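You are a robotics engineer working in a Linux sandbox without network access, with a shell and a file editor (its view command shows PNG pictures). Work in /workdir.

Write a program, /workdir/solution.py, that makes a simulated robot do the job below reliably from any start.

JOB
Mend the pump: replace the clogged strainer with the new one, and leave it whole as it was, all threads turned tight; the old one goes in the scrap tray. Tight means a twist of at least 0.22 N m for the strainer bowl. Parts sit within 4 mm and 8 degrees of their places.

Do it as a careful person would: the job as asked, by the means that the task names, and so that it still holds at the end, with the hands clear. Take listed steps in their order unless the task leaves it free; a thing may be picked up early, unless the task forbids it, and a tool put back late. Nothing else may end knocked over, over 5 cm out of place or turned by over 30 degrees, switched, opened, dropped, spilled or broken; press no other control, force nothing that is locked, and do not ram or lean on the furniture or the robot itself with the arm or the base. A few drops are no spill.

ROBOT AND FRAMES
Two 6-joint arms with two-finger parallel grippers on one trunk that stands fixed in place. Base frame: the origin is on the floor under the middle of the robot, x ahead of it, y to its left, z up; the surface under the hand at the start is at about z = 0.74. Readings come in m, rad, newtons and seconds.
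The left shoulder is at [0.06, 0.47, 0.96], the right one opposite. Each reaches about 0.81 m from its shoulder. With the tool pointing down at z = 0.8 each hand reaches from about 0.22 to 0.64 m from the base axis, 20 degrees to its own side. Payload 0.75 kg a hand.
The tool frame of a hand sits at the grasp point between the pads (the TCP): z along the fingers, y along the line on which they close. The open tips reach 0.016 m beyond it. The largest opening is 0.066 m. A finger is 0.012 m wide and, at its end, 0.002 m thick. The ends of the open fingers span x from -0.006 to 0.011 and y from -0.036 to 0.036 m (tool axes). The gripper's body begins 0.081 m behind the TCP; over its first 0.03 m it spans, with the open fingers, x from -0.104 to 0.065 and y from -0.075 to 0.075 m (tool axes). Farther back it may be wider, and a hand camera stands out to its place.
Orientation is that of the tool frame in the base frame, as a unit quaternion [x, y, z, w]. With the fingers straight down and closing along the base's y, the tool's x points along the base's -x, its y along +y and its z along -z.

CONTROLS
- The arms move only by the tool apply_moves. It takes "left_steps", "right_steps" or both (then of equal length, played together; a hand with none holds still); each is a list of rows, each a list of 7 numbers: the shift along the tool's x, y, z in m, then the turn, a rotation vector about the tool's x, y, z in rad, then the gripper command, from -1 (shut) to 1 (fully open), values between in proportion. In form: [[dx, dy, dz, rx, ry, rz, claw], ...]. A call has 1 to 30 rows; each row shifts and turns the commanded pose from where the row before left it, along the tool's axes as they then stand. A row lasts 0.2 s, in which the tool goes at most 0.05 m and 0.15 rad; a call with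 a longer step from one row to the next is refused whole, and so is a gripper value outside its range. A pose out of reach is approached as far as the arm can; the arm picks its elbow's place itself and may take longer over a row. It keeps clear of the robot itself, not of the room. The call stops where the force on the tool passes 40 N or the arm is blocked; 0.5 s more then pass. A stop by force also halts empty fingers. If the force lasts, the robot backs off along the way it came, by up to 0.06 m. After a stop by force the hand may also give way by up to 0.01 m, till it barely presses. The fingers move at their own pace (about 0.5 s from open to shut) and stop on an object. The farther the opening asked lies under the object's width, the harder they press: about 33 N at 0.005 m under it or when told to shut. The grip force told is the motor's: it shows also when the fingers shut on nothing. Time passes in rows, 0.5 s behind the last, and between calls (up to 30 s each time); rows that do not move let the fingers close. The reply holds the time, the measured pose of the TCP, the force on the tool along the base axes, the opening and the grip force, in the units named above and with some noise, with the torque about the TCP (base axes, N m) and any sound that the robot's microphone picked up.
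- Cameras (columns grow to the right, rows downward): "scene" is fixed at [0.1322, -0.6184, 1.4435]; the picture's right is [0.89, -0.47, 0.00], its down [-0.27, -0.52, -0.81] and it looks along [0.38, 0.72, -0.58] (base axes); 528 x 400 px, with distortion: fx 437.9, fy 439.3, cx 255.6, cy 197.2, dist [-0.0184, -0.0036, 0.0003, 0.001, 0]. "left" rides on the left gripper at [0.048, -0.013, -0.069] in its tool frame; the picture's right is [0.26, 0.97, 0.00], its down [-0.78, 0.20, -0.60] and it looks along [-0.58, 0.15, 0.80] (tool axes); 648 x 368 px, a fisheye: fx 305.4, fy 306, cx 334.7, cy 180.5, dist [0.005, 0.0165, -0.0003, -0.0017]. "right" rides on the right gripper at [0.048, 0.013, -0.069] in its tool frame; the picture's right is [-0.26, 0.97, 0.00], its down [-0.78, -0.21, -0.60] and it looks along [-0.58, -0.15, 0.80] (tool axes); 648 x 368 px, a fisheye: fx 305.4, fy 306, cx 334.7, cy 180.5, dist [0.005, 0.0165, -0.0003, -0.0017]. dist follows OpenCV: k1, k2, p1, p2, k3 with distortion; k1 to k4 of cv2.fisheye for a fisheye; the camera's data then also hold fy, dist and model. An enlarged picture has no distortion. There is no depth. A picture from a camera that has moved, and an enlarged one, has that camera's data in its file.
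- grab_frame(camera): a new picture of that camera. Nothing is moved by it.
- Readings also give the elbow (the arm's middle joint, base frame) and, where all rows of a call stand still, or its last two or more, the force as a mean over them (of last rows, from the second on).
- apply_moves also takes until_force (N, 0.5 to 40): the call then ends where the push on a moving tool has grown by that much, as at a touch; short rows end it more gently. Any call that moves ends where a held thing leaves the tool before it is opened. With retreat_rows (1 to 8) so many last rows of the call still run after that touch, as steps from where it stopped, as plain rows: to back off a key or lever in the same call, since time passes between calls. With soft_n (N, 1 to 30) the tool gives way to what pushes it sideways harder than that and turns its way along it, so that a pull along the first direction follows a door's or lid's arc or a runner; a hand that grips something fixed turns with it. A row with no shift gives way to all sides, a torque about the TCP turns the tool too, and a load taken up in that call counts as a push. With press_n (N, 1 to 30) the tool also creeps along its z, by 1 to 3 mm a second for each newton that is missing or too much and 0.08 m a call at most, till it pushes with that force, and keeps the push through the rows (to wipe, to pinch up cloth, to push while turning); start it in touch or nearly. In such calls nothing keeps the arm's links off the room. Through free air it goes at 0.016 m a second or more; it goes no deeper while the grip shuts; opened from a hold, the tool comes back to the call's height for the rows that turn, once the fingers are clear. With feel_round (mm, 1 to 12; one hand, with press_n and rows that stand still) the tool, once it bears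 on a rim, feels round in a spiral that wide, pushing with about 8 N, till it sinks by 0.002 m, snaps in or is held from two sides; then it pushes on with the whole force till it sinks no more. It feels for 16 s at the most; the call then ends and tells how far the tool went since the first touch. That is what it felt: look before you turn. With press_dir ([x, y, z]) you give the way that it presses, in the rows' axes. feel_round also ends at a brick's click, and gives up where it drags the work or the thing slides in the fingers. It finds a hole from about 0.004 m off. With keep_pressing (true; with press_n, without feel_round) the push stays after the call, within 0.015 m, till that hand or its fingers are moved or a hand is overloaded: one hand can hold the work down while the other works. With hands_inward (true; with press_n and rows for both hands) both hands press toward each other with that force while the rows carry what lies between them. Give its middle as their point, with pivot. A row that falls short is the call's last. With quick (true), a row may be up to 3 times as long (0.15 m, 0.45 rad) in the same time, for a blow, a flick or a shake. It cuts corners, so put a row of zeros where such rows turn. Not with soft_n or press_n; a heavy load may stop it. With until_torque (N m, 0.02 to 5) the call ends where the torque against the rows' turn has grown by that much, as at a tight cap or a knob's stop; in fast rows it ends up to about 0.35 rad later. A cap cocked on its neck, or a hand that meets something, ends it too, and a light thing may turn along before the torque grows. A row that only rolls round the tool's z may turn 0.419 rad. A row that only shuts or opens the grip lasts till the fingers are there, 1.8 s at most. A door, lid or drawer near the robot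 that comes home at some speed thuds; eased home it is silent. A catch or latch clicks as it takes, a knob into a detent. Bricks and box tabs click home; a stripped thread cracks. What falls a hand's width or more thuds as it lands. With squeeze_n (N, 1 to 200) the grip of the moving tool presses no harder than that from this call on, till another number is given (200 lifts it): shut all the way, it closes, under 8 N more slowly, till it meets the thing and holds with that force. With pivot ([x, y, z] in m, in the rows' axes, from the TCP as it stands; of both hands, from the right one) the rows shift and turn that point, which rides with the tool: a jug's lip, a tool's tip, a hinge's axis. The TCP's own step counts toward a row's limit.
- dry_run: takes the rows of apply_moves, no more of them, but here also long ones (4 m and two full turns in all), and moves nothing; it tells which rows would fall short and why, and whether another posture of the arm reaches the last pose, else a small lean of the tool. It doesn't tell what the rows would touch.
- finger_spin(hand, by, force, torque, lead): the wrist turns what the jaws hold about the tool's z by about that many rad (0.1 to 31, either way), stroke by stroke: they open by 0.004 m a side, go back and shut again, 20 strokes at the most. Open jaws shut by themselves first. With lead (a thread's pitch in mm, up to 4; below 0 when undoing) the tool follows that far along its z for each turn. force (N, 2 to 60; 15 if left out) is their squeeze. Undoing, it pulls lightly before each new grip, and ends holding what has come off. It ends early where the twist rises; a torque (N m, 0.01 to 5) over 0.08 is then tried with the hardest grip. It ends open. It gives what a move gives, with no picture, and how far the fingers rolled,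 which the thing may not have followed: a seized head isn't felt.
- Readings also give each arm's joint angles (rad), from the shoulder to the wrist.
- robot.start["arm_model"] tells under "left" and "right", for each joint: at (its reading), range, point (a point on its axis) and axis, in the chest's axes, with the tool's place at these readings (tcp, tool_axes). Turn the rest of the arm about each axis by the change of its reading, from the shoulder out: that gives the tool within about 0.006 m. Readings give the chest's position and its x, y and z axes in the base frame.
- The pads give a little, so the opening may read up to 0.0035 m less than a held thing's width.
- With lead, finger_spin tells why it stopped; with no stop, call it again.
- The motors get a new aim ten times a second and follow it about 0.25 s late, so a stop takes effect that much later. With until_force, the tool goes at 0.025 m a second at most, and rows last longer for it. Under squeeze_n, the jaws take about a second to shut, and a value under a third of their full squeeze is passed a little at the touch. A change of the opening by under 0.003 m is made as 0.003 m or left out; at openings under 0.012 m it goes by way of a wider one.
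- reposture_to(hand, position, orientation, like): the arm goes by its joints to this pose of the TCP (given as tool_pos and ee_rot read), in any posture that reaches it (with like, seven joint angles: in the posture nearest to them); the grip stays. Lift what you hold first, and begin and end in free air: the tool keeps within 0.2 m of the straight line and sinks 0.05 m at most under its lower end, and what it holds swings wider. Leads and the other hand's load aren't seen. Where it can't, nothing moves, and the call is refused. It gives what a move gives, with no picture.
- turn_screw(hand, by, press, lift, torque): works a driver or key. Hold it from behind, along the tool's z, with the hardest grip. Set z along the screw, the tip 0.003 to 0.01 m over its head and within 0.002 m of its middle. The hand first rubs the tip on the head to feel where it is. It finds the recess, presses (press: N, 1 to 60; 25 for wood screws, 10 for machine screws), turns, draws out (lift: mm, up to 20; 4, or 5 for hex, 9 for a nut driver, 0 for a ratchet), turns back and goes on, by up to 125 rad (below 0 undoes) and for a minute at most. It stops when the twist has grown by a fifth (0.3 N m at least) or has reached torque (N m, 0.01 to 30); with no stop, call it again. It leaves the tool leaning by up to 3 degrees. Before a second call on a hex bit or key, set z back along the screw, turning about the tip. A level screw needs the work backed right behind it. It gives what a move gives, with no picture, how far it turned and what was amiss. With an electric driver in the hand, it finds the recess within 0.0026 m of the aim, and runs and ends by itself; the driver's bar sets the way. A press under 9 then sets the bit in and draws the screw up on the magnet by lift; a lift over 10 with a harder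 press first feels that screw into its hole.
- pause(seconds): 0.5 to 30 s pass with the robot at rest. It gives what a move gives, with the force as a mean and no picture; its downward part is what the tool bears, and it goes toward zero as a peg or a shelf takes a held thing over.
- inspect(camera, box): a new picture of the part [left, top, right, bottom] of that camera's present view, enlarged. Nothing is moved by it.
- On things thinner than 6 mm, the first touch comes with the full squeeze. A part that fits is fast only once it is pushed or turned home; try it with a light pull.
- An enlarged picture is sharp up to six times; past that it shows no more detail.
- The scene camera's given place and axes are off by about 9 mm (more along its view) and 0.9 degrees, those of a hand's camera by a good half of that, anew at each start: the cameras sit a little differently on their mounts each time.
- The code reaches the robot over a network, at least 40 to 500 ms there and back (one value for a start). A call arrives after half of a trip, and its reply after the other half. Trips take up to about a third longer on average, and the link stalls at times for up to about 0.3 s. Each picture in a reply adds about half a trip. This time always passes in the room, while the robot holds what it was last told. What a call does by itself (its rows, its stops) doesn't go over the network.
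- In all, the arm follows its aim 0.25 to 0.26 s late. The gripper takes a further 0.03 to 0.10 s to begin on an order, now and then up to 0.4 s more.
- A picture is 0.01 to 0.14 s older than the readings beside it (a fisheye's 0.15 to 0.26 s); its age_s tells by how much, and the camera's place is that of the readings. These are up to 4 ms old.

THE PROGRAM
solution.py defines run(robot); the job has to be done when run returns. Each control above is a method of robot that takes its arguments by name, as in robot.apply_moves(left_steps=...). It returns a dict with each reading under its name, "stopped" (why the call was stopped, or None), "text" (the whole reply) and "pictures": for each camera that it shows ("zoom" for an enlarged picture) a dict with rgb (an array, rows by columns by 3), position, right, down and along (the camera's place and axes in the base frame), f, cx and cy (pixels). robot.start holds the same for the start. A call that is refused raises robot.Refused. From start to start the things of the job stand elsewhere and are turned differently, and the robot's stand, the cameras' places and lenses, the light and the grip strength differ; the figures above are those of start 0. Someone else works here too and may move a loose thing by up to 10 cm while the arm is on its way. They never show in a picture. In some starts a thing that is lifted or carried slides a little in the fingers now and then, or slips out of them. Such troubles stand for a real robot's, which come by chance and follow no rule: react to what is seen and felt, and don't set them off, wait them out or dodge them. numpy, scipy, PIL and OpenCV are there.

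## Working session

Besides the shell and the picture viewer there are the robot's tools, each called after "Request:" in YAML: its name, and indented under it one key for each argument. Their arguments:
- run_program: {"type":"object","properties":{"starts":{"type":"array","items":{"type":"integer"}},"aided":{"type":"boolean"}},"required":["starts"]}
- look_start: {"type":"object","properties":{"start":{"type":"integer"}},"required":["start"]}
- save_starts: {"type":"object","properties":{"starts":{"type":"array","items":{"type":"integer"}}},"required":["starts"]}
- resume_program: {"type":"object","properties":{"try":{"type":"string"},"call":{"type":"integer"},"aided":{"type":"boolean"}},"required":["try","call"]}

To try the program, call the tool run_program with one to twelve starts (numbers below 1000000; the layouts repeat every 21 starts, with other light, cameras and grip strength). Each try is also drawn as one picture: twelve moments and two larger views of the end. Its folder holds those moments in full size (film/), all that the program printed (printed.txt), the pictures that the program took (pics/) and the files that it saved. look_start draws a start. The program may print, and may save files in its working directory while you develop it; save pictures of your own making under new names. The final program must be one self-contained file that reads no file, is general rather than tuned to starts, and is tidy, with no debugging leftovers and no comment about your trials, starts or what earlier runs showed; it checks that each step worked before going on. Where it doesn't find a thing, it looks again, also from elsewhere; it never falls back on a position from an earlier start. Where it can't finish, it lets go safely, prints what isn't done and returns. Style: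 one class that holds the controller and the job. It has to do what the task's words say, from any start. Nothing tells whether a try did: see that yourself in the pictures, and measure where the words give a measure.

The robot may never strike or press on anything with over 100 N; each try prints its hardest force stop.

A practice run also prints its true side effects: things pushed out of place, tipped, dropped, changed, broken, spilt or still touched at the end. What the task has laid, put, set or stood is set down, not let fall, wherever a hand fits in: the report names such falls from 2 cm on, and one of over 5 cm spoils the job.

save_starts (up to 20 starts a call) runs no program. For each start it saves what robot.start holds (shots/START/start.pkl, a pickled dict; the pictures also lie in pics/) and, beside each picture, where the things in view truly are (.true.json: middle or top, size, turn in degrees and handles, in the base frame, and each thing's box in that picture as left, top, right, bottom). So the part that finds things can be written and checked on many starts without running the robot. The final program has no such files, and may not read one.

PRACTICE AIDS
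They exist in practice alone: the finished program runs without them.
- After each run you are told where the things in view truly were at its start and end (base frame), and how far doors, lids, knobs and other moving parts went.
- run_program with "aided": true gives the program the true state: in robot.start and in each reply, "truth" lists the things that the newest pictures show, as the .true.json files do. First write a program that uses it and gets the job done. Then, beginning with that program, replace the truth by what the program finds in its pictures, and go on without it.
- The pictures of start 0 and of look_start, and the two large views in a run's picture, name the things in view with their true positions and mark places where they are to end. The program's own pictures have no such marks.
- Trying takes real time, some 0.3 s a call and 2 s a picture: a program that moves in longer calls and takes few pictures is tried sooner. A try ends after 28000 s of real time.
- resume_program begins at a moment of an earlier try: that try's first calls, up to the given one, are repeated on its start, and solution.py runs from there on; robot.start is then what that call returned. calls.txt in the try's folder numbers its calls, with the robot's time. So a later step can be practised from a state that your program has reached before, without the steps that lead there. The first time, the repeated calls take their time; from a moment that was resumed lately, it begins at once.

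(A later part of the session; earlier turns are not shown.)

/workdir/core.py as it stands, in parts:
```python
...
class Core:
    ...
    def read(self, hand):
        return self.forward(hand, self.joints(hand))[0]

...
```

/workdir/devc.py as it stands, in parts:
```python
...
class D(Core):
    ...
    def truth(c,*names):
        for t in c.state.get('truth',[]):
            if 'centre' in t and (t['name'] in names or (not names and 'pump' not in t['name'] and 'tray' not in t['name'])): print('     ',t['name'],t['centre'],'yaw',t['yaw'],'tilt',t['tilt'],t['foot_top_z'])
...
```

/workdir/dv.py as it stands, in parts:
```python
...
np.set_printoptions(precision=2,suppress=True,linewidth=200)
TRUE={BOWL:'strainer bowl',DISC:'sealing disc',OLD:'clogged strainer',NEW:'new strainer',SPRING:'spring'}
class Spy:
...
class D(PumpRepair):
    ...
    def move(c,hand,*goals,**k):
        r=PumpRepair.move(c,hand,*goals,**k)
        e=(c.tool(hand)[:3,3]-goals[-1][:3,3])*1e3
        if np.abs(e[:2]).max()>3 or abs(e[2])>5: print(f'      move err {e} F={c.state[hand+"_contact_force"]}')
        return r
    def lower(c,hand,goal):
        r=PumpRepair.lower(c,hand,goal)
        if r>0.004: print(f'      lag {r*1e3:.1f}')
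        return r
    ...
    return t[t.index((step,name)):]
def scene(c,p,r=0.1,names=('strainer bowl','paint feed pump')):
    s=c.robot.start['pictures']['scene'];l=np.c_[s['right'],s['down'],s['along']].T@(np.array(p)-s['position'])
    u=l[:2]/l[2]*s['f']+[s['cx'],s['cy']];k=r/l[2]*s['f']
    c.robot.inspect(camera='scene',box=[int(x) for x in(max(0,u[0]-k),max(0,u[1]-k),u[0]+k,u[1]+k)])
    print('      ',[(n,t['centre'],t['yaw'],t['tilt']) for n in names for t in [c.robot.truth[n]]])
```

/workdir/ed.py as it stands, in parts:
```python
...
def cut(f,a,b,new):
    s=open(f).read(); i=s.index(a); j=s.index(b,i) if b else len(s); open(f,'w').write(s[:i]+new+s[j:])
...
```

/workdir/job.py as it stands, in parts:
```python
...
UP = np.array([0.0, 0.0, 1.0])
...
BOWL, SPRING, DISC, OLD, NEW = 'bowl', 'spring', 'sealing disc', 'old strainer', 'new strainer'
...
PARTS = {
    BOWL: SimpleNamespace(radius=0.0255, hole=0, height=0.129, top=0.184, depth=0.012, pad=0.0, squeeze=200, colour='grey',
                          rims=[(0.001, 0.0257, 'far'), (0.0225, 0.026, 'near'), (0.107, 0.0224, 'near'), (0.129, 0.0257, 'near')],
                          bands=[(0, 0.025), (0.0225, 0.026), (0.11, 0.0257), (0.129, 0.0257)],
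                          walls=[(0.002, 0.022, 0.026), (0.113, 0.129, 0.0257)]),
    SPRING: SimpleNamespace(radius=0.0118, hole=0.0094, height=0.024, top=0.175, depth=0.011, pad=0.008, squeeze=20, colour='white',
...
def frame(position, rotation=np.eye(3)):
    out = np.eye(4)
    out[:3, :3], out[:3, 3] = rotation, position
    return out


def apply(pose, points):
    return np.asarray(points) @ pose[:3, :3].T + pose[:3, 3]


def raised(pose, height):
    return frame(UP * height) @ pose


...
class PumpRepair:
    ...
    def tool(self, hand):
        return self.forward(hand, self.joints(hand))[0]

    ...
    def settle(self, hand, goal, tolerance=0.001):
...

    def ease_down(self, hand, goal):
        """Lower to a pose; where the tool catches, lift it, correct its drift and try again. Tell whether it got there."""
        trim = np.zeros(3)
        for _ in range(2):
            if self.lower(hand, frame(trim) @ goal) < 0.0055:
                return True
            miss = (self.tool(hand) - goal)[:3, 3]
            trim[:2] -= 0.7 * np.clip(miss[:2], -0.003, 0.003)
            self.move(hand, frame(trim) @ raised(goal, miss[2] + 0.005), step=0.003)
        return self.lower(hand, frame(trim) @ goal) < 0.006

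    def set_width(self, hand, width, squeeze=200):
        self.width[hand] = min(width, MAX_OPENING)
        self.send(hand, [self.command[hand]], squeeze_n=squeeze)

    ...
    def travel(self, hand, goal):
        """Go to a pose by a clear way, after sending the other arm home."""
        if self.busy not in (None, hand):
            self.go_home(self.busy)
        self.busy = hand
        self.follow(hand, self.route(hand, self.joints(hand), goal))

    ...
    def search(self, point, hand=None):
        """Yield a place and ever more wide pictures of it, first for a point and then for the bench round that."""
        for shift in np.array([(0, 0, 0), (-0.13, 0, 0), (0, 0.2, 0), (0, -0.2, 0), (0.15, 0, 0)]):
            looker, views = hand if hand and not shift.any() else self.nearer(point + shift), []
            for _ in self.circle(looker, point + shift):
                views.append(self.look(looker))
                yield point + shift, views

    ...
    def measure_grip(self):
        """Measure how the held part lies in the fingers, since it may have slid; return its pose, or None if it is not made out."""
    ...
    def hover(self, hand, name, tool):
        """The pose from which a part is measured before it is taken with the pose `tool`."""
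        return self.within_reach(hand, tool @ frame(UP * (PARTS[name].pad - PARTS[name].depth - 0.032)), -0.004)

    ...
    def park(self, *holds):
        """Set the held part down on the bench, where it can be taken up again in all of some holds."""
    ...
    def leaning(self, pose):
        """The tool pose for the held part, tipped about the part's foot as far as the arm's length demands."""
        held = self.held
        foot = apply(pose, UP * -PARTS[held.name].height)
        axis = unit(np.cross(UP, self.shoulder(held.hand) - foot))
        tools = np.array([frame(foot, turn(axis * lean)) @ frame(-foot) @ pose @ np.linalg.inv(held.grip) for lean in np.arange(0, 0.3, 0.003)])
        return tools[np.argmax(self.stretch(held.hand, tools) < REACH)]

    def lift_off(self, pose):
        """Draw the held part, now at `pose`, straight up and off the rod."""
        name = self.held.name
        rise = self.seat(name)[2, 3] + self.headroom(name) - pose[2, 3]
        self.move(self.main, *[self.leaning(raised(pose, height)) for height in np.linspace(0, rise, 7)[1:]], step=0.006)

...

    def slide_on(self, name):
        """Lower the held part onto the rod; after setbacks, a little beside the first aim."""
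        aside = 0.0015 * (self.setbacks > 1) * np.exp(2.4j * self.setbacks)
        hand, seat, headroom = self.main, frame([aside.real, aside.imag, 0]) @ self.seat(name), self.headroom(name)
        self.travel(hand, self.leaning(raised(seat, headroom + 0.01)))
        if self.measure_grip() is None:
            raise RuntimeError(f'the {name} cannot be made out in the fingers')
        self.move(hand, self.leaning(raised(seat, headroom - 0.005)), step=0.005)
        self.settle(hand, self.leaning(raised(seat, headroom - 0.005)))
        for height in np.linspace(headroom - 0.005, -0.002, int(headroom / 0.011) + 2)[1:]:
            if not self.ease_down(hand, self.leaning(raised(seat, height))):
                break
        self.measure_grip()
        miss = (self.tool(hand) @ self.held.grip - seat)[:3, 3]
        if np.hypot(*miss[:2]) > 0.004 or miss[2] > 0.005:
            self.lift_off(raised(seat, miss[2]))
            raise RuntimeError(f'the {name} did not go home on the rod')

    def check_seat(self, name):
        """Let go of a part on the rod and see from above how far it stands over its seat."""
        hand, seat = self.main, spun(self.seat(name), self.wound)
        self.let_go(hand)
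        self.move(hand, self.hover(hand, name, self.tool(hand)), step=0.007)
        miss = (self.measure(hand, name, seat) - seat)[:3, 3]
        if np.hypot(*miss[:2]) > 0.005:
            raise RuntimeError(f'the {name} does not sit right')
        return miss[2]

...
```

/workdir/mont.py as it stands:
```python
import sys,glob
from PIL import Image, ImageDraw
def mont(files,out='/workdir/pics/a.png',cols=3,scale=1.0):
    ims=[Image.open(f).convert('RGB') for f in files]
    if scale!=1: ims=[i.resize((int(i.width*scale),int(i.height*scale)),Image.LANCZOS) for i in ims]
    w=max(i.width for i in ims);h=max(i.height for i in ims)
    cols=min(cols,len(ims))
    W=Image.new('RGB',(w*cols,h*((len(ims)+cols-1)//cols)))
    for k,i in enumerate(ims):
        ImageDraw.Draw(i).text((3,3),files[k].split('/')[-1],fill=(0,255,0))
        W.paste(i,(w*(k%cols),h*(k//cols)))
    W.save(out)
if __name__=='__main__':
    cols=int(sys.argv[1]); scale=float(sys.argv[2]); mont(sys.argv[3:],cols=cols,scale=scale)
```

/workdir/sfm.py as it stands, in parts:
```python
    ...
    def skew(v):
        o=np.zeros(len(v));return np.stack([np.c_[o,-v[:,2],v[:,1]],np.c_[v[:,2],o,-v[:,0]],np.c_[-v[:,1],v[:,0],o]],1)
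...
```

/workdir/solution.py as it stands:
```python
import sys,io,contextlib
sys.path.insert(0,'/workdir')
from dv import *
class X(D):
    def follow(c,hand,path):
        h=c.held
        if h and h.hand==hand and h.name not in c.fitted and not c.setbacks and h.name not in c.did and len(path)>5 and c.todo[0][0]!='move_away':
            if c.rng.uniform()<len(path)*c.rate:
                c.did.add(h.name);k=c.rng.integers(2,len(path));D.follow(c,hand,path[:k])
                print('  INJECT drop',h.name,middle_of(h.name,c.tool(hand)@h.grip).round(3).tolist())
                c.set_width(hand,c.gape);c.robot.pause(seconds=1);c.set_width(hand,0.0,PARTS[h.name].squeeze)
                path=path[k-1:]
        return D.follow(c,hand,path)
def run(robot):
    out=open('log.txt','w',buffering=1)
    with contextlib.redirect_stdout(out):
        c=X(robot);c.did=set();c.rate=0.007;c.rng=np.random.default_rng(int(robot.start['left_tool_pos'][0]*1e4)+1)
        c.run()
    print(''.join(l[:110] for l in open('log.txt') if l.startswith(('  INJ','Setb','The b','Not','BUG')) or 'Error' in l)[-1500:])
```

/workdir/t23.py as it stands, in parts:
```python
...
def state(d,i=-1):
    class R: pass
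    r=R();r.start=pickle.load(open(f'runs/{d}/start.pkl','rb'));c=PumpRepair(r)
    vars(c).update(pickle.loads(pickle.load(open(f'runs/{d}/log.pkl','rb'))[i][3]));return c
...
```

```bash
cd /workdir && cat dev_r.py ed.py; cat which; sed -n 380,392p runs/047_start13/calls.txt | cut -c1-160
```

```text
import sys
sys.path.insert(0,'/workdir')
from dv import *
def run(robot):
    d,step,name,n=open('/workdir/which').read().strip().split(',')
    c=D(robot,d)
    logged(c,rest(step,name)[:int(n)])
def sub(f,a,b,n=1):
    s=open(f).read(); assert s.count(a)>=1,(f,a); open(f,'w').write(s.replace(a,b) if n==0 else s.replace(a,b,n))
def cut(f,a,b,new):
    s=open(f).read(); i=s.index(a); j=s.index(b,i) if b else len(s); open(f,'w').write(s[:i]+new+s[j:])
H,M,P,B,MAP,FIT,PLAN,FIND,F,J=['src/'+n+'.py' for n in '00_head 10_motion 20_pictures 30_bench 31_map 40_fit 50_plan 55_find 60_hands 70_job'.split()]
043_start0,refit,sealing disc,1
380 909.8 s apply_moves
381 911.3 s apply_moves
382 912.9 s apply_moves
383 915.4 s apply_moves
384 922.2 s apply_moves
385 924.5 s apply_moves
386 925.6 s pause
387 925.8 s inspect
388 928.0 s apply_moves
389 930.1 s apply_moves
390 932.2 s apply_moves
391 934.3 s apply_moves
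392 936.4 s apply_moves
```

```bash
cd /workdir && cat > dev_p.py <<'E'
import sys,contextlib
sys.path.insert(0,'/workdir')
from dv import *
def run(robot):
  c=D(robot,'047_start13')
  name=BOWL;hand=c.main
  def rep(tag,goal=None):
    p=c.tool(hand)@c.held.grip;foot=apply(p,UP*-PARTS[name].height)
    print(f'{tag:12s} top {(p[:3,3]-c.pump[:3,3])*1e3} foot {(foot-c.pump[:3,3])*1e3} F={c.state[hand+"_contact_force"]}')
  seat,headroom=c.seat(name),c.headroom(name)
  c.travel(hand,c.leaning(raised(seat,headroom+0.01)))
  c.measure_grip();rep('hover')
  c.move(hand,c.leaning(raised(seat,headroom-0.005)),step=0.005)
  c.settle(hand,c.leaning(raised(seat,headroom-0.005)));rep('settled')
  for height in np.linspace(headroom-0.005,-0.002,int(headroom/0.011)+2)[1:-1]:
    c.lower(hand,c.leaning(raised(seat,height)));rep(f'{height*1e3:.0f}')
  c.measure_grip();rep('measured')
  print(c.robot.truth['strainer bowl'],c.robot.truth['paint feed pump'])
  for dx,dy in [(0,0),(-1,0),(-2,0),(-3,0),(1,0),(0,-1),(0,-2),(0,-3),(0,1),(-1,-1),(-2,-2)]:
    off=np.array([dx,dy,0])/1e3;trim=np.zeros(3)
    for k in range(4):
        c.move(hand,frame(off+trim)@c.leaning(raised(seat,0.008)),step=0.003)
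        foot=apply(c.tool(hand)@c.held.grip,UP*-PARTS[name].height);miss=(foot-c.pump[:3,3]-off)*[1,1,0]
        if np.linalg.norm(miss)<0.0005: break
        trim-=0.5*miss
    rep(f'at {dx},{dy} {k}')
    c.move(hand,frame(off+trim)@c.leaning(raised(seat,0.002)),step=0.003);rep('   down')
E
cp dev_p.py solution.py
```

```text
(no output)
```

Request:
resume_program:
  try: "047_start13"
  call: 383
  aided: true

```text
start 13: the program ran to its end; ended at 1049 s after 76 calls; force stops 0; side effects: fp bowl is still touched; picture: runs/048_start13/film.png
truly, at the start (base frame, m): new strainer middle [0.51, 0.038, 0.775], turned -177.0 degrees; sealing disc middle [0.42, 0.3, 0.885], turned -90.0 degrees; strainer bowl middle [0.42, 0.3, 0.86], turned -90.0 degrees; clogged strainer middle [0.42, 0.3, 0.844], turned -90.0 degrees; scrap top [0.349, -0.077, 0.744], turned -60.0 degrees; paint feed pump middle [0.497, 0.415, 0.835], turned -90.0 degrees
truly, at the end (base frame, m): new strainer middle [0.419, 0.3, 0.844], turned -98.0 degrees; sealing disc middle [0.42, 0.3, 0.885], turned -98.0 degrees; strainer bowl middle [0.418, 0.298, 0.874], turned -38.0 degrees; clogged strainer middle [0.329, -0.049, 0.779], turned -127.0 degrees; scrap top [0.349, -0.077, 0.744], turned -60.0 degrees; paint feed pump middle [0.497, 0.415, 0.835], turned -90.0 degrees; pump leaflet middle [0.689, 0.035, 0.873], turned -90.0 degrees; scrap tray middle [0.349, -0.077, 0.755], turned -60.0 degrees
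    fit#2 bowl q=0.51 c=0.97 d=[1.2 1.6 3.3] [-0.3  0.1] true[  4.8   1.5 -16. ] tilt 3
    fit#3 bowl q=0.31 c=0.97 d=[ 3.7 -1.   3.7] [-3.2  0.2] true[  6.5  -2.3 -10.5] tilt 3
    fit#4 bowl q=0.36 c=0.95 d=[-1.5 -0.4  5.2] [-2.3 -0. ] true[ 0.6  1.1 -8.5] tilt 3
measured     top [ -2.68   0.59 203.32] foot [-2.71  1.48 74.33] F=[4.8, -1.8, -0.5]
{'name': 'strainer bowl', 'centre': [0.417, 0.302, 0.878], 'size': [0.052, 0.052, 0.129], 'yaw': -37.0, 'tilt': 3, 'foot_top_z': [0.812, 0.945]} {'name': 'paint feed pump', 'centre': [0.497, 0.415, 0.835], 'size': [0.35, 0.226, 0.191], 'yaw': -90.0, 'tilt': 0, 'foot_top_z': [0.74, 0.931]}
at 0,0 3     top [  0.31  -1.43 200.28] foot [ 0.61 -0.2  71.29] F=[2.7, -0.5, -1.3]
   down      top [  1.33  -1.78 199.18] foot [ 3.07 -1.14 70.19] F=[-2.6, 0.7, 1.8]
at -1,0 3    top [ -2.1   -0.96 200.58] foot [-1.87  0.44 71.58] F=[-2.2, 0.6, -5.3]
   down      top [ -1.16  -1.45 199.22] foot [ 0.11 -0.58 70.23] F=[-0.2, 0.5, 3.7]
at -2,0 3    top [ -2.5   -0.78 200.27] foot [-2.03  0.5  71.27] F=[0.2, 0.8, -3.5]
   down      top [ -1.8   -1.15 199.03] foot [-0.3  -0.4  70.04] F=[2.0, 0.1, 4.7]
at -3,0 3    top [ -2.71  -0.67 201.18] foot [-2.01  0.49 72.18] F=[3.1, -0.1, -0.7]
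   down      top [ -2.53  -0.8  198.72] foot [-1.02 -0.06 69.73] F=[1.7, -1.1, 5.9]
at 1,0 3     top [  0.75  -1.06 199.75] foot [ 0.72 -0.19 70.75] F=[6.1, -3.9, -0.8]
   down      top [  2.02  -1.33 198.4 ] foot [ 3.24 -0.83 69.41] F=[3.1, -2.2, 2.4]
at 0,-1 3    top [ -0.51  -2.3  200.92] foot [-0.08 -1.39 71.92] F=[-3.1, 0.5, -3.6]
   down      top [  0.83  -1.53 199.17] foot [ 2.21 -0.71 70.18] F=[-1.2, 1.8, 3.4]
at 0,-2 2    top [ -0.34  -2.89 201.08] foot [ 0.2  -1.77 72.09] F=[-0.1, -0.3, -2.0]
   down      top [  0.94  -2.62 199.2 ] foot [ 2.89 -1.57 70.22] F=[8.5, -3.5, 7.8]
at 0,-3 3    top [  0.56  -4.02 201.43] foot [ 1.05 -2.74 72.43] F=[-8.8, 4.3, -6.2]
   down      top [  0.37  -4.03 198.16] foot [ 1.3  -2.74 69.17] F=[-3.2, 2.4, -0.6]
at 0,1 3     top [ -0.23   0.15 199.15] foot [ 0.05  1.39 70.15] F=[-2.9, 0.4, -3.6]
   down      top [  0.94   0.12 198.62] foot [ 2.19  1.27 69.63] F=[0.1, 0.1, 3.9]
at -1,-1 3   top [ -2.37  -1.72 199.23] foot [-2.13 -0.33 70.24] F=[-1.4, 1.1, -3.8]
   down      top [ -0.93  -2.45 198.46] foot [ 0.12 -1.47 69.46] F=[-7.0, 4.0, -0.9]
at -2,-2 3   top [ -1.64  -2.2  200.36] foot [-0.95 -0.51 71.37] F=[-3.4, 3.0, -5.8]
   down      top [ -2.02  -3.38 197.92] foot [-0.98 -1.88 68.93] F=[2.2, 0.0, 4.4]
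```

```bash
cd /workdir && head -24 runs/048_start13/printed.txt | cut -c1-170; python3 mont.py 3 2 runs/048_start13/fit0[0-2].jpg
```

```text
resume 915.4 915.4 slide_on bowl
    fit#0 bowl q=0.96 c=0.97 d=[0.8 0.5 0. ] [0.2 0.1] true[ 1.2 -0.3 -1.8] tilt 0
hover        top [  0.27  -0.75 327.19] foot [  0.46   0.3  198.2 ] F=[-3.5, 1.7, -4.3]
settled      top [ -0.61   0.09 312.39] foot [  0.04   1.2  183.4 ] F=[8.3, -3.7, 3.0]
109          top [ -1.13  -0.11 301.22] foot [ -0.48   0.99 172.22] F=[-1.3, 1.1, -3.8]
99           top [ -0.78   0.12 292.78] foot [ -0.13   1.5  163.78] F=[2.6, -1.2, 1.4]
89           top [  0.53   0.39 281.66] foot [  0.71   1.69 152.66] F=[0.5, 0.0, -1.3]
      move err [ 4.36 -0.46  7.19] F=[12.3, -4.7, 12.9]
      move err [4.   0.15 8.52] F=[5.3, -1.6, 9.3]
      lag 7.5
79           top [  3.66   0.19 279.21] foot [  7.2   -0.13 150.26] F=[5.3, -1.6, 9.3]
      move err [ 5.28  2.79 15.99] F=[12.2, -2.0, 18.2]
      move err [ 4.85  3.19 16.03] F=[11.5, -2.8, 20.0]
      lag 15.0
69           top [  4.21   3.22 276.66] foot [ 10.85   3.09 147.83] F=[11.5, -2.8, 20.0]
58           top [  1.39  -0.43 252.67] foot [  2.87   0.88 123.69] F=[4.0, -0.7, -1.5]
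48           top [  1.5    0.21 242.18] foot [  2.23   1.44 113.19] F=[3.8, -1.6, 0.2]
38           top [  0.74   1.61 230.72] foot [  0.8    3.27 101.73] F=[1.9, 0.4, -0.6]
28           top [  0.08   0.8  222.18] foot [ 0.66  2.04 93.19] F=[2.6, -0.6, -0.1]
18           top [ -0.19   1.46 210.96] foot [ 0.3   3.1  81.97] F=[3.2, -0.6, -0.3]
8            top [ -0.4    1.48 200.49] foot [ 0.31  2.98 71.5 ] F=[3.8, -2.0, -0.6]
    fit#1 bowl q=0.67 c=0.96 d=[-1.1 -1.2  2.6] [0.2 0.4] true[ 1.5 -0.2 -3.7] tilt 3
    fit#2 bowl q=0.51 c=0.97 d=[1.2 1.6 3.3] [-0.3  0.1] true[  4.8   1.5 -16. ] tilt 3
    fit#3 bowl q=0.31 c=0.97 d=[ 3.7 -1.   3.7] [-3.2  0.2] true[  6.5  -2.3 -10.5] tilt 3
```

View /workdir/pics/a.png

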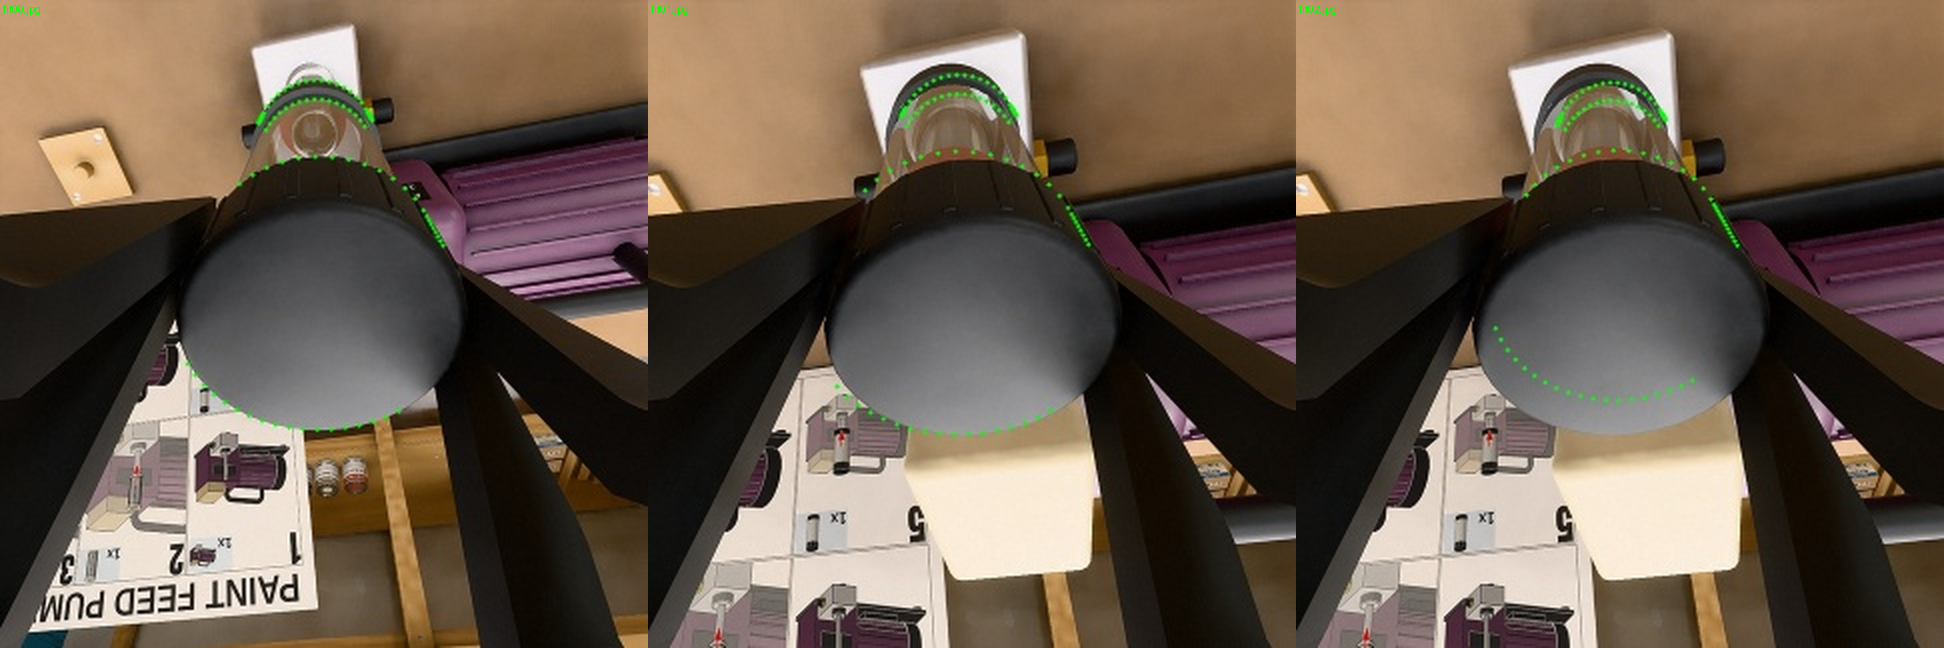

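```bash
cd /workdir && cat > dev_p.py <<'E'
import sys,contextlib
sys.path.insert(0,'/workdir')
from dv import *
def run(robot):
 with open('log.txt','w') as out, contextlib.redirect_stdout(out):
  c=D(robot,'047_start13')
  name=BOWL;hand=c.main
  def foot(): return apply(c.tool(hand)@c.held.grip,UP*-PARTS[name].height)-c.pump[:3,3]
  def rep(tag,goal=None):
    p=c.tool(hand)@c.held.grip
    print(f'{tag:12s} top {(p[:3,3]-c.pump[:3,3])*1e3} foot {foot()*1e3} F={c.state[hand+"_contact_force"]}')
  seat,headroom=c.seat(name),c.headroom(name)
  c.travel(hand,c.leaning(raised(seat,headroom+0.01)))
  c.measure_grip();rep('hover')
  trim=np.zeros(3);off=np.array([-0.6,-1,0])/1e3
  for height in np.linspace(headroom-0.005,0.011,12):
    c.move(hand,frame(off+trim)@c.leaning(raised(seat,height)),step=0.003);rep(f'{height*1e3:.0f}')
    trim-=0.5*(foot()-off)*[1,1,0]
  c.measure_grip();rep('measured')
  for dx,dy in [(-0.6,-1),(-0.6,-2),(-0.6,-3),(-0.6,0),(-0.6,1),(-1.6,-1),(-2.6,-1),(0.4,-1),(1.4,-1),(-0.6,-4),(-3.6,-1),(2.4,-1)]:
    off=np.array([dx,dy,0])/1e3
    for k in range(3):
        c.move(hand,frame(off+trim)@c.leaning(raised(seat,0.016)),step=0.003)
        c.move(hand,frame(off+trim)@c.leaning(raised(seat,0.010)),step=0.003)
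        miss=(foot()-off)*[1,1,0]
        if np.linalg.norm(miss)<0.0006: break
        trim-=0.6*miss
    rep(f'at {dx},{dy} {k}')
    c.move(hand,frame(off+trim)@c.leaning(raised(seat,0.002)),step=0.003);rep('   down')
    c.move(hand,frame(off+trim)@c.leaning(raised(seat,0.014)),step=0.003)
    c.measure_grip()
E
cp dev_p.py solution.py
```

```text
(no output)
```

Request:
resume_program:
  try: "047_start13"
  call: 383
  aided: true

```text
start 13: the program ran to its end; ended at 1113 s after 120 calls; force stops 0; side effects: fp bowl is still touched; picture: runs/049_start13/film.png
truly, at the start (base frame, m): new strainer middle [0.51, 0.038, 0.775], turned -177.0 degrees; sealing disc middle [0.42, 0.3, 0.885], turned -90.0 degrees; strainer bowl middle [0.42, 0.3, 0.86], turned -90.0 degrees; clogged strainer middle [0.42, 0.3, 0.844], turned -90.0 degrees; scrap top [0.349, -0.077, 0.744], turned -60.0 degrees; paint feed pump middle [0.497, 0.415, 0.835], turned -90.0 degrees
truly, at the end (base frame, m): new strainer middle [0.421, 0.3, 0.844], turned -100.0 degrees; sealing disc middle [0.42, 0.3, 0.885], turned -98.0 degrees; spring middle [0.42, 0.301, 0.903], turned -126.0 degrees; strainer bowl middle [0.422, 0.299, 0.88], turned -38.0 degrees; clogged strainer middle [0.329, -0.049, 0.779], turned -127.0 degrees; scrap top [0.349, -0.077, 0.744], turned -60.0 degrees; paint feed pump middle [0.497, 0.415, 0.835], turned -90.0 degrees; pump leaflet middle [0.689, 0.035, 0.873], turned -90.0 degrees; scrap tray middle [0.349, -0.077, 0.755], turned -60.0 degrees
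```

```bash
cd /workdir && cut -c1-130 runs/049_start13/log.txt
```

```text
resume 915.4 915.4 slide_on bowl
    fit#0 bowl q=0.97 c=0.97 d=[0.8 0.5 0. ] [0.2 0.1] true[ 1.  -0.2 -1.6] tilt 0
hover        top [ -0.09  -0.56 327.68] foot [  0.21   0.42 198.69] F=[-1.7, 0.9, -2.4]
119          top [  0.3   -0.34 311.2 ] foot [  1.07   0.7  182.21] F=[0.3, 0.1, -2.8]
109          top [ -1.78  -1.54 301.31] foot [ -1.46  -0.29 172.32] F=[5.3, -2.3, 1.9]
99           top [ -1.51  -2.59 291.98] foot [ -0.85  -1.25 162.99] F=[0.6, 0.0, -1.0]
90           top [ -1.37  -1.77 281.56] foot [ -0.71  -0.72 152.57] F=[-1.0, 1.6, -4.1]
80           top [ -1.2   -2.29 273.76] foot [ -0.44  -1.58 144.76] F=[5.6, -2.1, 2.6]
70           top [ -0.59  -2.2  263.02] foot [ -0.07  -1.11 134.02] F=[-2.4, 1.2, -3.0]
60           top [  0.98  -2.1  253.67] foot [  1.49  -1.03 124.67] F=[5.3, -3.1, 1.9]
50           top [ -1.38  -0.99 244.28] foot [ -0.64  -0.05 115.29] F=[2.1, -0.4, 0.2]
40           top [ -1.42  -1.9  233.48] foot [ -0.93  -0.86 104.48] F=[5.3, -3.0, 1.0]
31           top [ -1.44  -1.53 224.73] foot [-0.61 -0.42 95.73] F=[0.2, -0.4, -1.4]
21           top [ -1.35  -2.75 213.87] foot [-0.93 -1.34 84.88] F=[5.8, -2.9, -0.1]
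11           top [ -1.68  -2.21 204.04] foot [-1.28 -0.82 75.05] F=[1.9, -0.7, -0.2]
    fit#1 bowl q=0.97 c=0.97 d=[-0.1  0.7  0.1] [0.  0.1] true[ 0.   0.4 -2.1] tilt 1
measured     top [ -2.24  -1.75 203.59] foot [-2.2  -0.41 74.6 ] F=[3.9, -2.1, -0.3]
at -0.6,-1 0 top [ -1.44  -2.34 204.15] foot [-0.99 -1.33 75.15] F=[-0.4, -0.8, -2.1]
   down      top [ -1.12  -0.36 194.01] foot [ 0.14  1.12 65.03] F=[1.0, -0.9, -4.3]
    fit#2 bowl q=0.89 c=0.97 d=[ 0.5  0.3 -0.2] [-0.4  0.5] true[-0.6  0.7 -1.7] tilt 0
at -0.6,-2 2 top [ -1.27  -3.47 203.42] foot [-0.79 -2.52 74.42] F=[0.3, -0.6, -0.6]
   down      top [ -1.88  -2.46 195.96] foot [-1.31 -1.06 66.97] F=[-0.8, 1.7, -1.9]
    fit#3 bowl q=0.95 c=0.97 d=[ 0.1  0.7 -0.4] [-0.3 -0. ] true[ 0.7 -0.5 -1.9] tilt 0
at -0.6,-3 0 top [ -1.14  -4.37 203.1 ] foot [-0.59 -3.32 74.11] F=[3.6, -2.3, -0.5]
   down      top [ -1.73  -2.93 196.13] foot [-0.52 -1.72 67.14] F=[-7.1, 3.8, -3.8]
    fit#4 bowl q=0.99 c=0.97 d=[ 0.1  0.7 -0. ] [ 0.2 -0. ] true[ 0.7 -0.5 -2.7] tilt 1
at -0.6,0 2  top [  0.16  -1.66 203.32] foot [ 0.19 -0.41 74.33] F=[0.2, -0.7, -1.6]
   down      top [ -0.38  -0.9  194.47] foot [ 0.13  0.46 65.48] F=[1.3, -1.5, -0.8]
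    fit#5 bowl q=0.90 c=0.97 d=[-0.1  0.2  0.2] [-0.3  0.1] true[ 0.1 -0.  -1.8] tilt 0
at -0.6,1 2  top [ -2.5    0.09 202.13] foot [-2.04  1.06 73.14] F=[2.5, -2.1, -0.8]
   down      top [ -1.64  -1.29 193.55] foot [-0.96 -0.46 64.56] F=[1.7, -2.3, -0.4]
    fit#6 bowl q=0.98 c=0.97 d=[ 0.8  0.7 -0.3] [0.1 0.3] true[ 0.9 -0.3 -2.1] tilt 0
at -1.6,-1 2 top [ -3.28  -2.15 204.28] foot [-2.97 -1.04 75.28] F=[1.6, 0.8, -0.4]
   down      top [ -1.78  -1.09 194.89] foot [-1.22  0.24 65.89] F=[1.9, 0.2, -2.6]
    fit#7 bowl q=0.98 c=0.97 d=[-0.   0.9 -0.1] [-0.3  0.1] true[ 0.3  0.3 -2.3] tilt 0
at -2.6,-1 2 top [ -3.88  -1.65 203.33] foot [-3.2  -0.96 74.33] F=[-0.4, -0.1, -1.6]
   down      top [ -3.56  -1.29 195.17] foot [-3.19 -0.08 66.18] F=[-2.1, 1.5, -1.0]
    fit#8 bowl q=0.97 c=0.97 d=[-0.2  0.9  0.1] [-0.6  0. ] true[-0.5 -0.2 -1.8] tilt 1
at 0.4,-1 2  top [  0.87  -2.83 204.25] foot [ 1.58 -1.75 75.25] F=[4.0, -2.3, 0.3]
   down      top [ -0.43  -2.25 195.36] foot [-0.19 -0.98 66.37] F=[-0.8, -0.7, -4.1]
    fit#9 bowl q=0.90 c=0.97 d=[ 0.3  0.7 -0.1] [ 0.6 -0. ] true[ 1.5 -0.8 -2.9] tilt 1
at 1.4,-1 0  top [  1.1   -1.84 201.94] foot [ 1.24 -0.73 72.95] F=[-0.2, 1.0, -2.3]
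      move err [3.08 0.39 3.11] F=[6.7, -2.5, 6.7]
   down      top [  2.91  -1.67 198.14] foot [ 4.85 -0.7  69.16] F=[6.7, -2.5, 6.7]
    fit#10 bowl q=1.00 c=0.97 d=[0.3 0.7 0.1] [ 1.2 -0. ] true[ 1.7 -0.9 -2.4] tilt 2
at -0.6,-4 1 top [ -1.2   -4.82 204.08] foot [-0.6  -3.54 75.09] F=[5.5, -2.3, 1.7]
   down      top [ -1.23  -3.92 196.01] foot [-0.61 -2.05 67.03] F=[2.8, -0.2, 0.2]
    fit#11 bowl q=0.98 c=0.97 d=[ 0.1  0.7 -0. ] [ 0.2 -0. ] true[ 0.6 -0.9 -2.3] tilt 1
at -3.6,-1 0 top [ -4.53  -2.82 202.1 ] foot [-3.88 -1.33 73.11] F=[6.9, -4.3, -0.1]
   down      top [ -4.23  -1.94 198.2 ] foot [-3.18 -0.57 69.21] F=[4.0, -1.1, 4.3]
    fit#12 bowl q=0.98 c=0.97 d=[0.  0.8 0. ] [ 0. -0.] true[ 0.1 -0.8 -2.2] tilt 1
at 2.4,-1 2  top [  1.63  -1.35 202.84] foot [ 1.9   0.18 73.85] F=[-3.3, 2.6, -3.8]
   down      top [  2.03  -3.41 195.88] foot [ 2.41 -1.99 66.89] F=[1.7, -0.7, -0.2]
    fit#13 bowl q=0.98 c=0.97 d=[0.4 0.8 0. ] [1.5 0. ] true[ 1.6 -0.9 -2.2] tilt 2
```

```bash
cd /workdir && ls runs/047_start13/pics | grep -E "^(59[0-9]|60[0-9]|47[0-9])_.*png"; cat mont.py | head -20
```

```text
594_zoom.png
599_zoom.png
import sys,glob
from PIL import Image, ImageDraw
def mont(files,out='/workdir/pics/a.png',cols=3,scale=1.0):
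    ims=[Image.open(f).convert('RGB') for f in files]
    if scale!=1: ims=[i.resize((int(i.width*scale),int(i.height*scale)),Image.LANCZOS) for i in ims]
    w=max(i.width for i in ims);h=max(i.height for i in ims)
    cols=min(cols,len(ims))
    W=Image.new('RGB',(w*cols,h*((len(ims)+cols-1)//cols)))
    for k,i in enumerate(ims):
        ImageDraw.Draw(i).text((3,3),files[k].split('/')[-1],fill=(0,255,0))
        W.paste(i,(w*(k%cols),h*(k//cols)))
    W.save(out)
if __name__=='__main__':
    cols=int(sys.argv[1]); scale=float(sys.argv[2]); mont(sys.argv[3:],cols=cols,scale=scale)
```

```bash
cd /workdir && ls runs/047_start13/pics | grep png | tail -40 | tr '\n' ' '; python3 mont.py 2 1 runs/047_start13/pics/594_zoom.png runs/047_start13/pics/599_zoom.png
```

```text
423_zoom.png 426_zoom.png 437_zoom.png 460_zoom.png 465_zoom.png 491_zoom.png 496_zoom.png 522_zoom.png 528_zoom.png 530_zoom.png 536_zoom.png 541_zoom.png 544_zoom.png 552_zoom.png 554_zoom.png 560_zoom.png 563_zoom.png 566_zoom.png 578_zoom.png 594_zoom.png 599_zoom.png 624_zoom.png 629_zoom.png 644_zoom.png 650_zoom.png 653_zoom.png 656_zoom.png 661_zoom.png 667_zoom.png 671_zoom.png 686_zoom.png 691_zoom.png 715_zoom.png 720_zoom.png 736_zoom.png 743_zoom.png 748_zoom.png 751_zoom.png 755_zoom.png 760_zoom.png 
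```

View /workdir/pics/a.png

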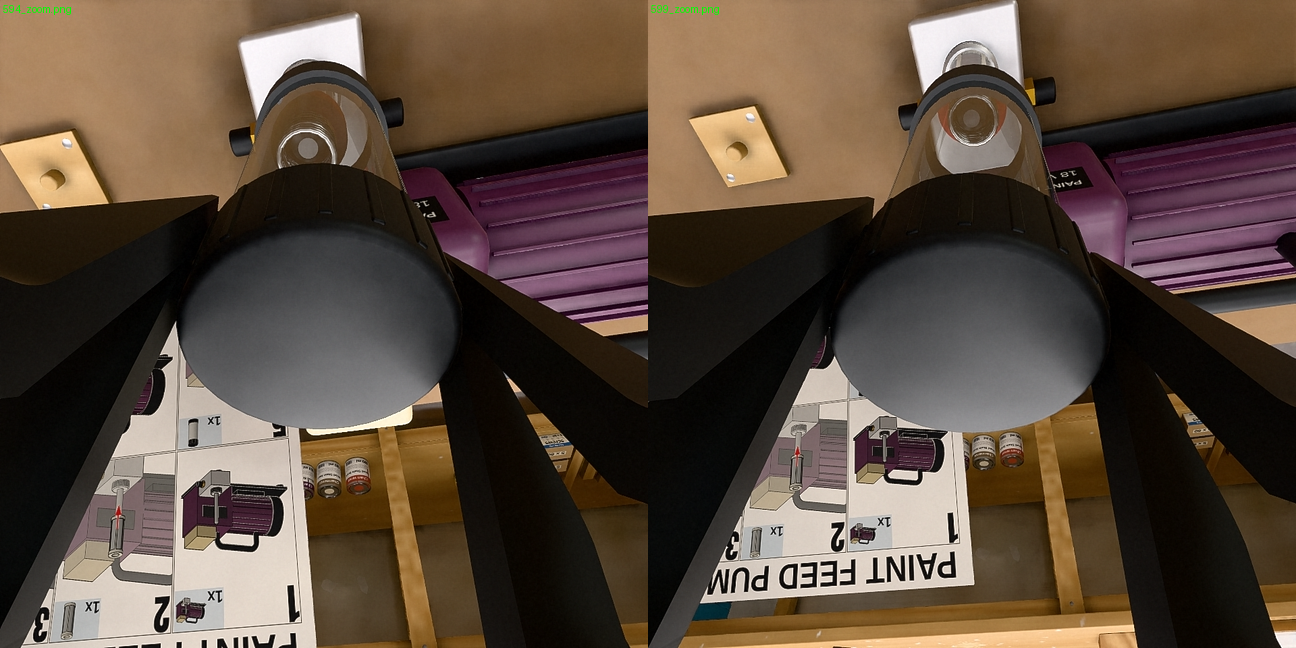

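```bash
cd /workdir && cd runs/047_start13/pics && python3 /workdir/mont.py 3 0.7 650_zoom.png 653_zoom.png 656_zoom.png 661_zoom.png 748_zoom.png 755_zoom.png
```

```text
(no output)
```

View /workdir/pics/a.png

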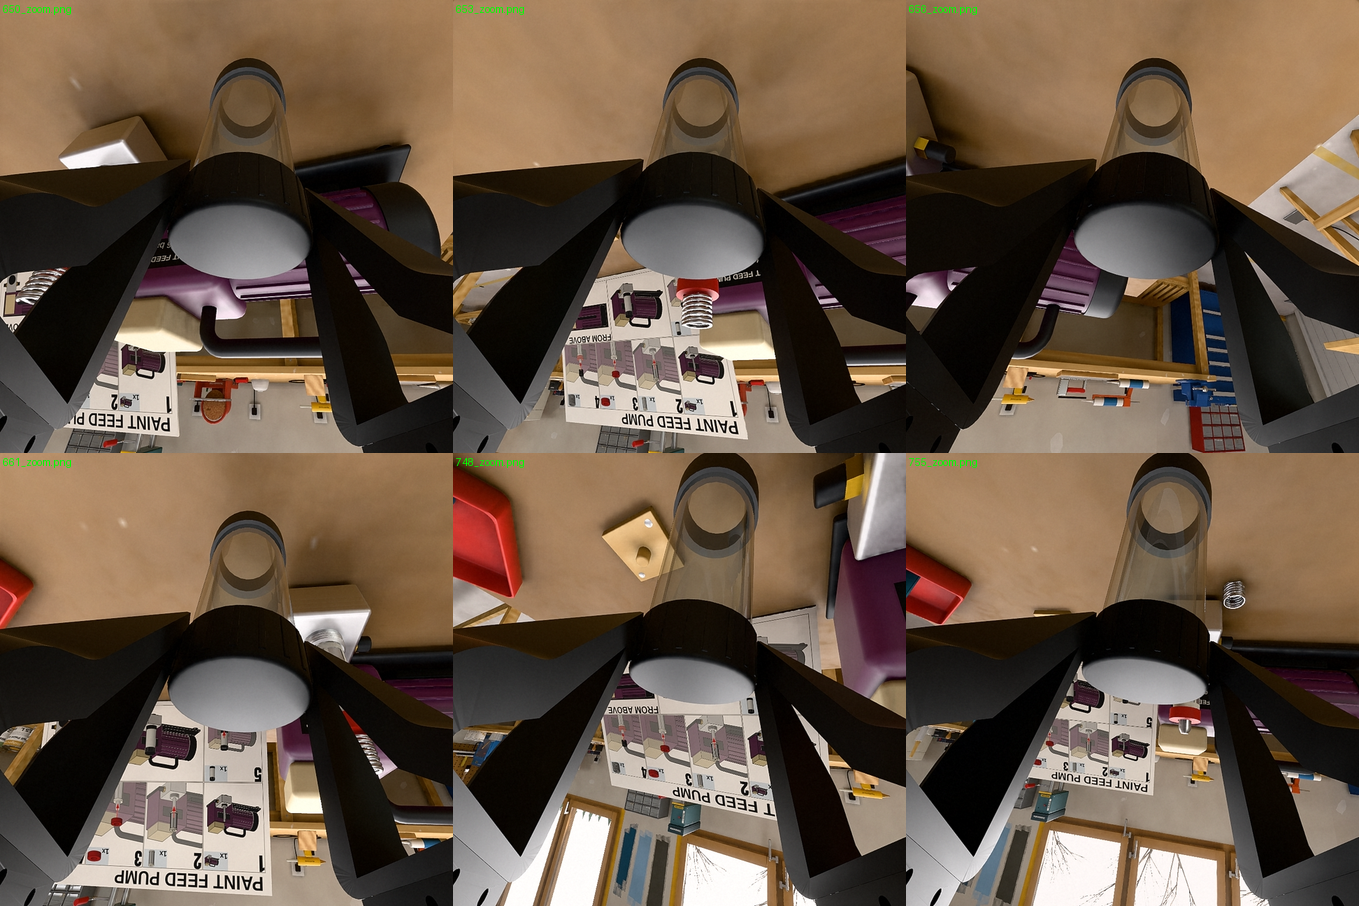

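```bash
cd /workdir && cat > t32.py <<'E'
import glob,re,numpy as np
np.set_printoptions(precision=2,suppress=True)
rows=[]
for f in sorted(glob.glob('runs/0[2-4]*/log.txt')):
    L=open(f).read().split('\n');r={}
    for i,l in enumerate(L[:-1]):
        m=re.match(r'\[\d+\] t=\d+ (set_aside|scrap) (.*)',l)
        if m and m[2] not in r:
            k=re.search(r'true\[(.*?)\]',L[i+1])
            if k: r[m[2].strip()]=np.array(k[1].split(),float)
    if all(n in r for n in('bowl','sealing disc','old strainer')): rows.append([r[n] for n in('bowl','sealing disc','old strainer')])
a=np.array(rows);print(len(a));print('mean',a.mean(0));print('rms',np.sqrt((a**2).mean(0)));print('max',abs(a).max(0))
E
python3 t32.py
```

```text
32
mean [[-0.48  0.3   0.18]
 [-0.24  0.21 -0.11]
 [-0.32  0.28 -0.27]]
rms [[5.72 0.67 1.22]
 [5.75 0.74 1.39]
 [5.79 0.69 1.35]]
max [[12.4  1.5  2.8]
 [12.4  1.7  3.5]
 [12.6  1.6  3.5]]
```

```bash
cd /workdir && cp -r src src_bak3 && cat > e3.py <<'E'
from ed import *
cut(M,'    def ease_down(','    def set_width(','')
cut(F,'    def slide_on(','    def check_seat(','''    def steer_down(self, seat, start):
        """Lower the held part from a height over its seat, steering its foot along the axis; return the height at which it stops."""
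        hand, foot, trim = self.main, UP * -PARTS[self.held.name].height, np.zeros(3)
        for height in [start + 0.003, *np.linspace(start, -0.002, int(start / 0.011) + 2)]:
            lag = self.lower(hand, frame(trim) @ self.leaning(raised(seat, height)))
            if lag > 0.0055:
                break
            miss = apply(self.tool(hand) @ self.held.grip - seat, foot)
            trim[:2] = np.clip(trim[:2] - 0.4 * miss[:2], -0.004, 0.004)
        return height + lag

    def slide_on(self, name):
        """Lower the held part onto the rod; where it catches, ease it up and try again, in the end a little beside the first aim."""
        hand, seat, clear = self.main, self.seat(name), self.headroom(name) - 0.005
        self.travel(hand, self.leaning(raised(seat, clear + 0.015)))
        if self.measure_grip() is None:
            raise RuntimeError(f'the {name} cannot be made out in the fingers')
        start = clear
        for attempt in 3 * self.setbacks + np.arange(3):
            aside = 0.0015 * (attempt > 1) * np.exp(2.4j * attempt)
            height = self.steer_down(frame([aside.real, aside.imag, 0]) @ seat, start)
            self.move(hand, raised(self.tool(hand), 0.003 * (height > 0.005)))
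            self.measure_grip()
            miss = (self.tool(hand) @ self.held.grip - seat)[:3, 3]
            if np.hypot(*miss[:2]) < 0.004 and miss[2] < 0.005:
                return
            start = min(max(miss[2], 0) + 0.008, clear)
            if self.skew() > 0.15:
                break
        self.lift_off(raised(seat, miss[2]))
        self.park()
        raise RuntimeError(f'the {name} did not go home on the rod')

''')
E
grep -n "def slide_on\|def note_rod\|def put\|def leave\|def check_grip" src/*.py
```

```text
src/60_hands.py:3:    def check_grip(self):
src/60_hands.py:50:    def put(self, spot, ground):
src/60_hands.py:123:    def note_rod(self, name, pose):
src/60_hands.py:210:    def slide_on(self, name):
src/70_job.py:119:    def leave(self):
```

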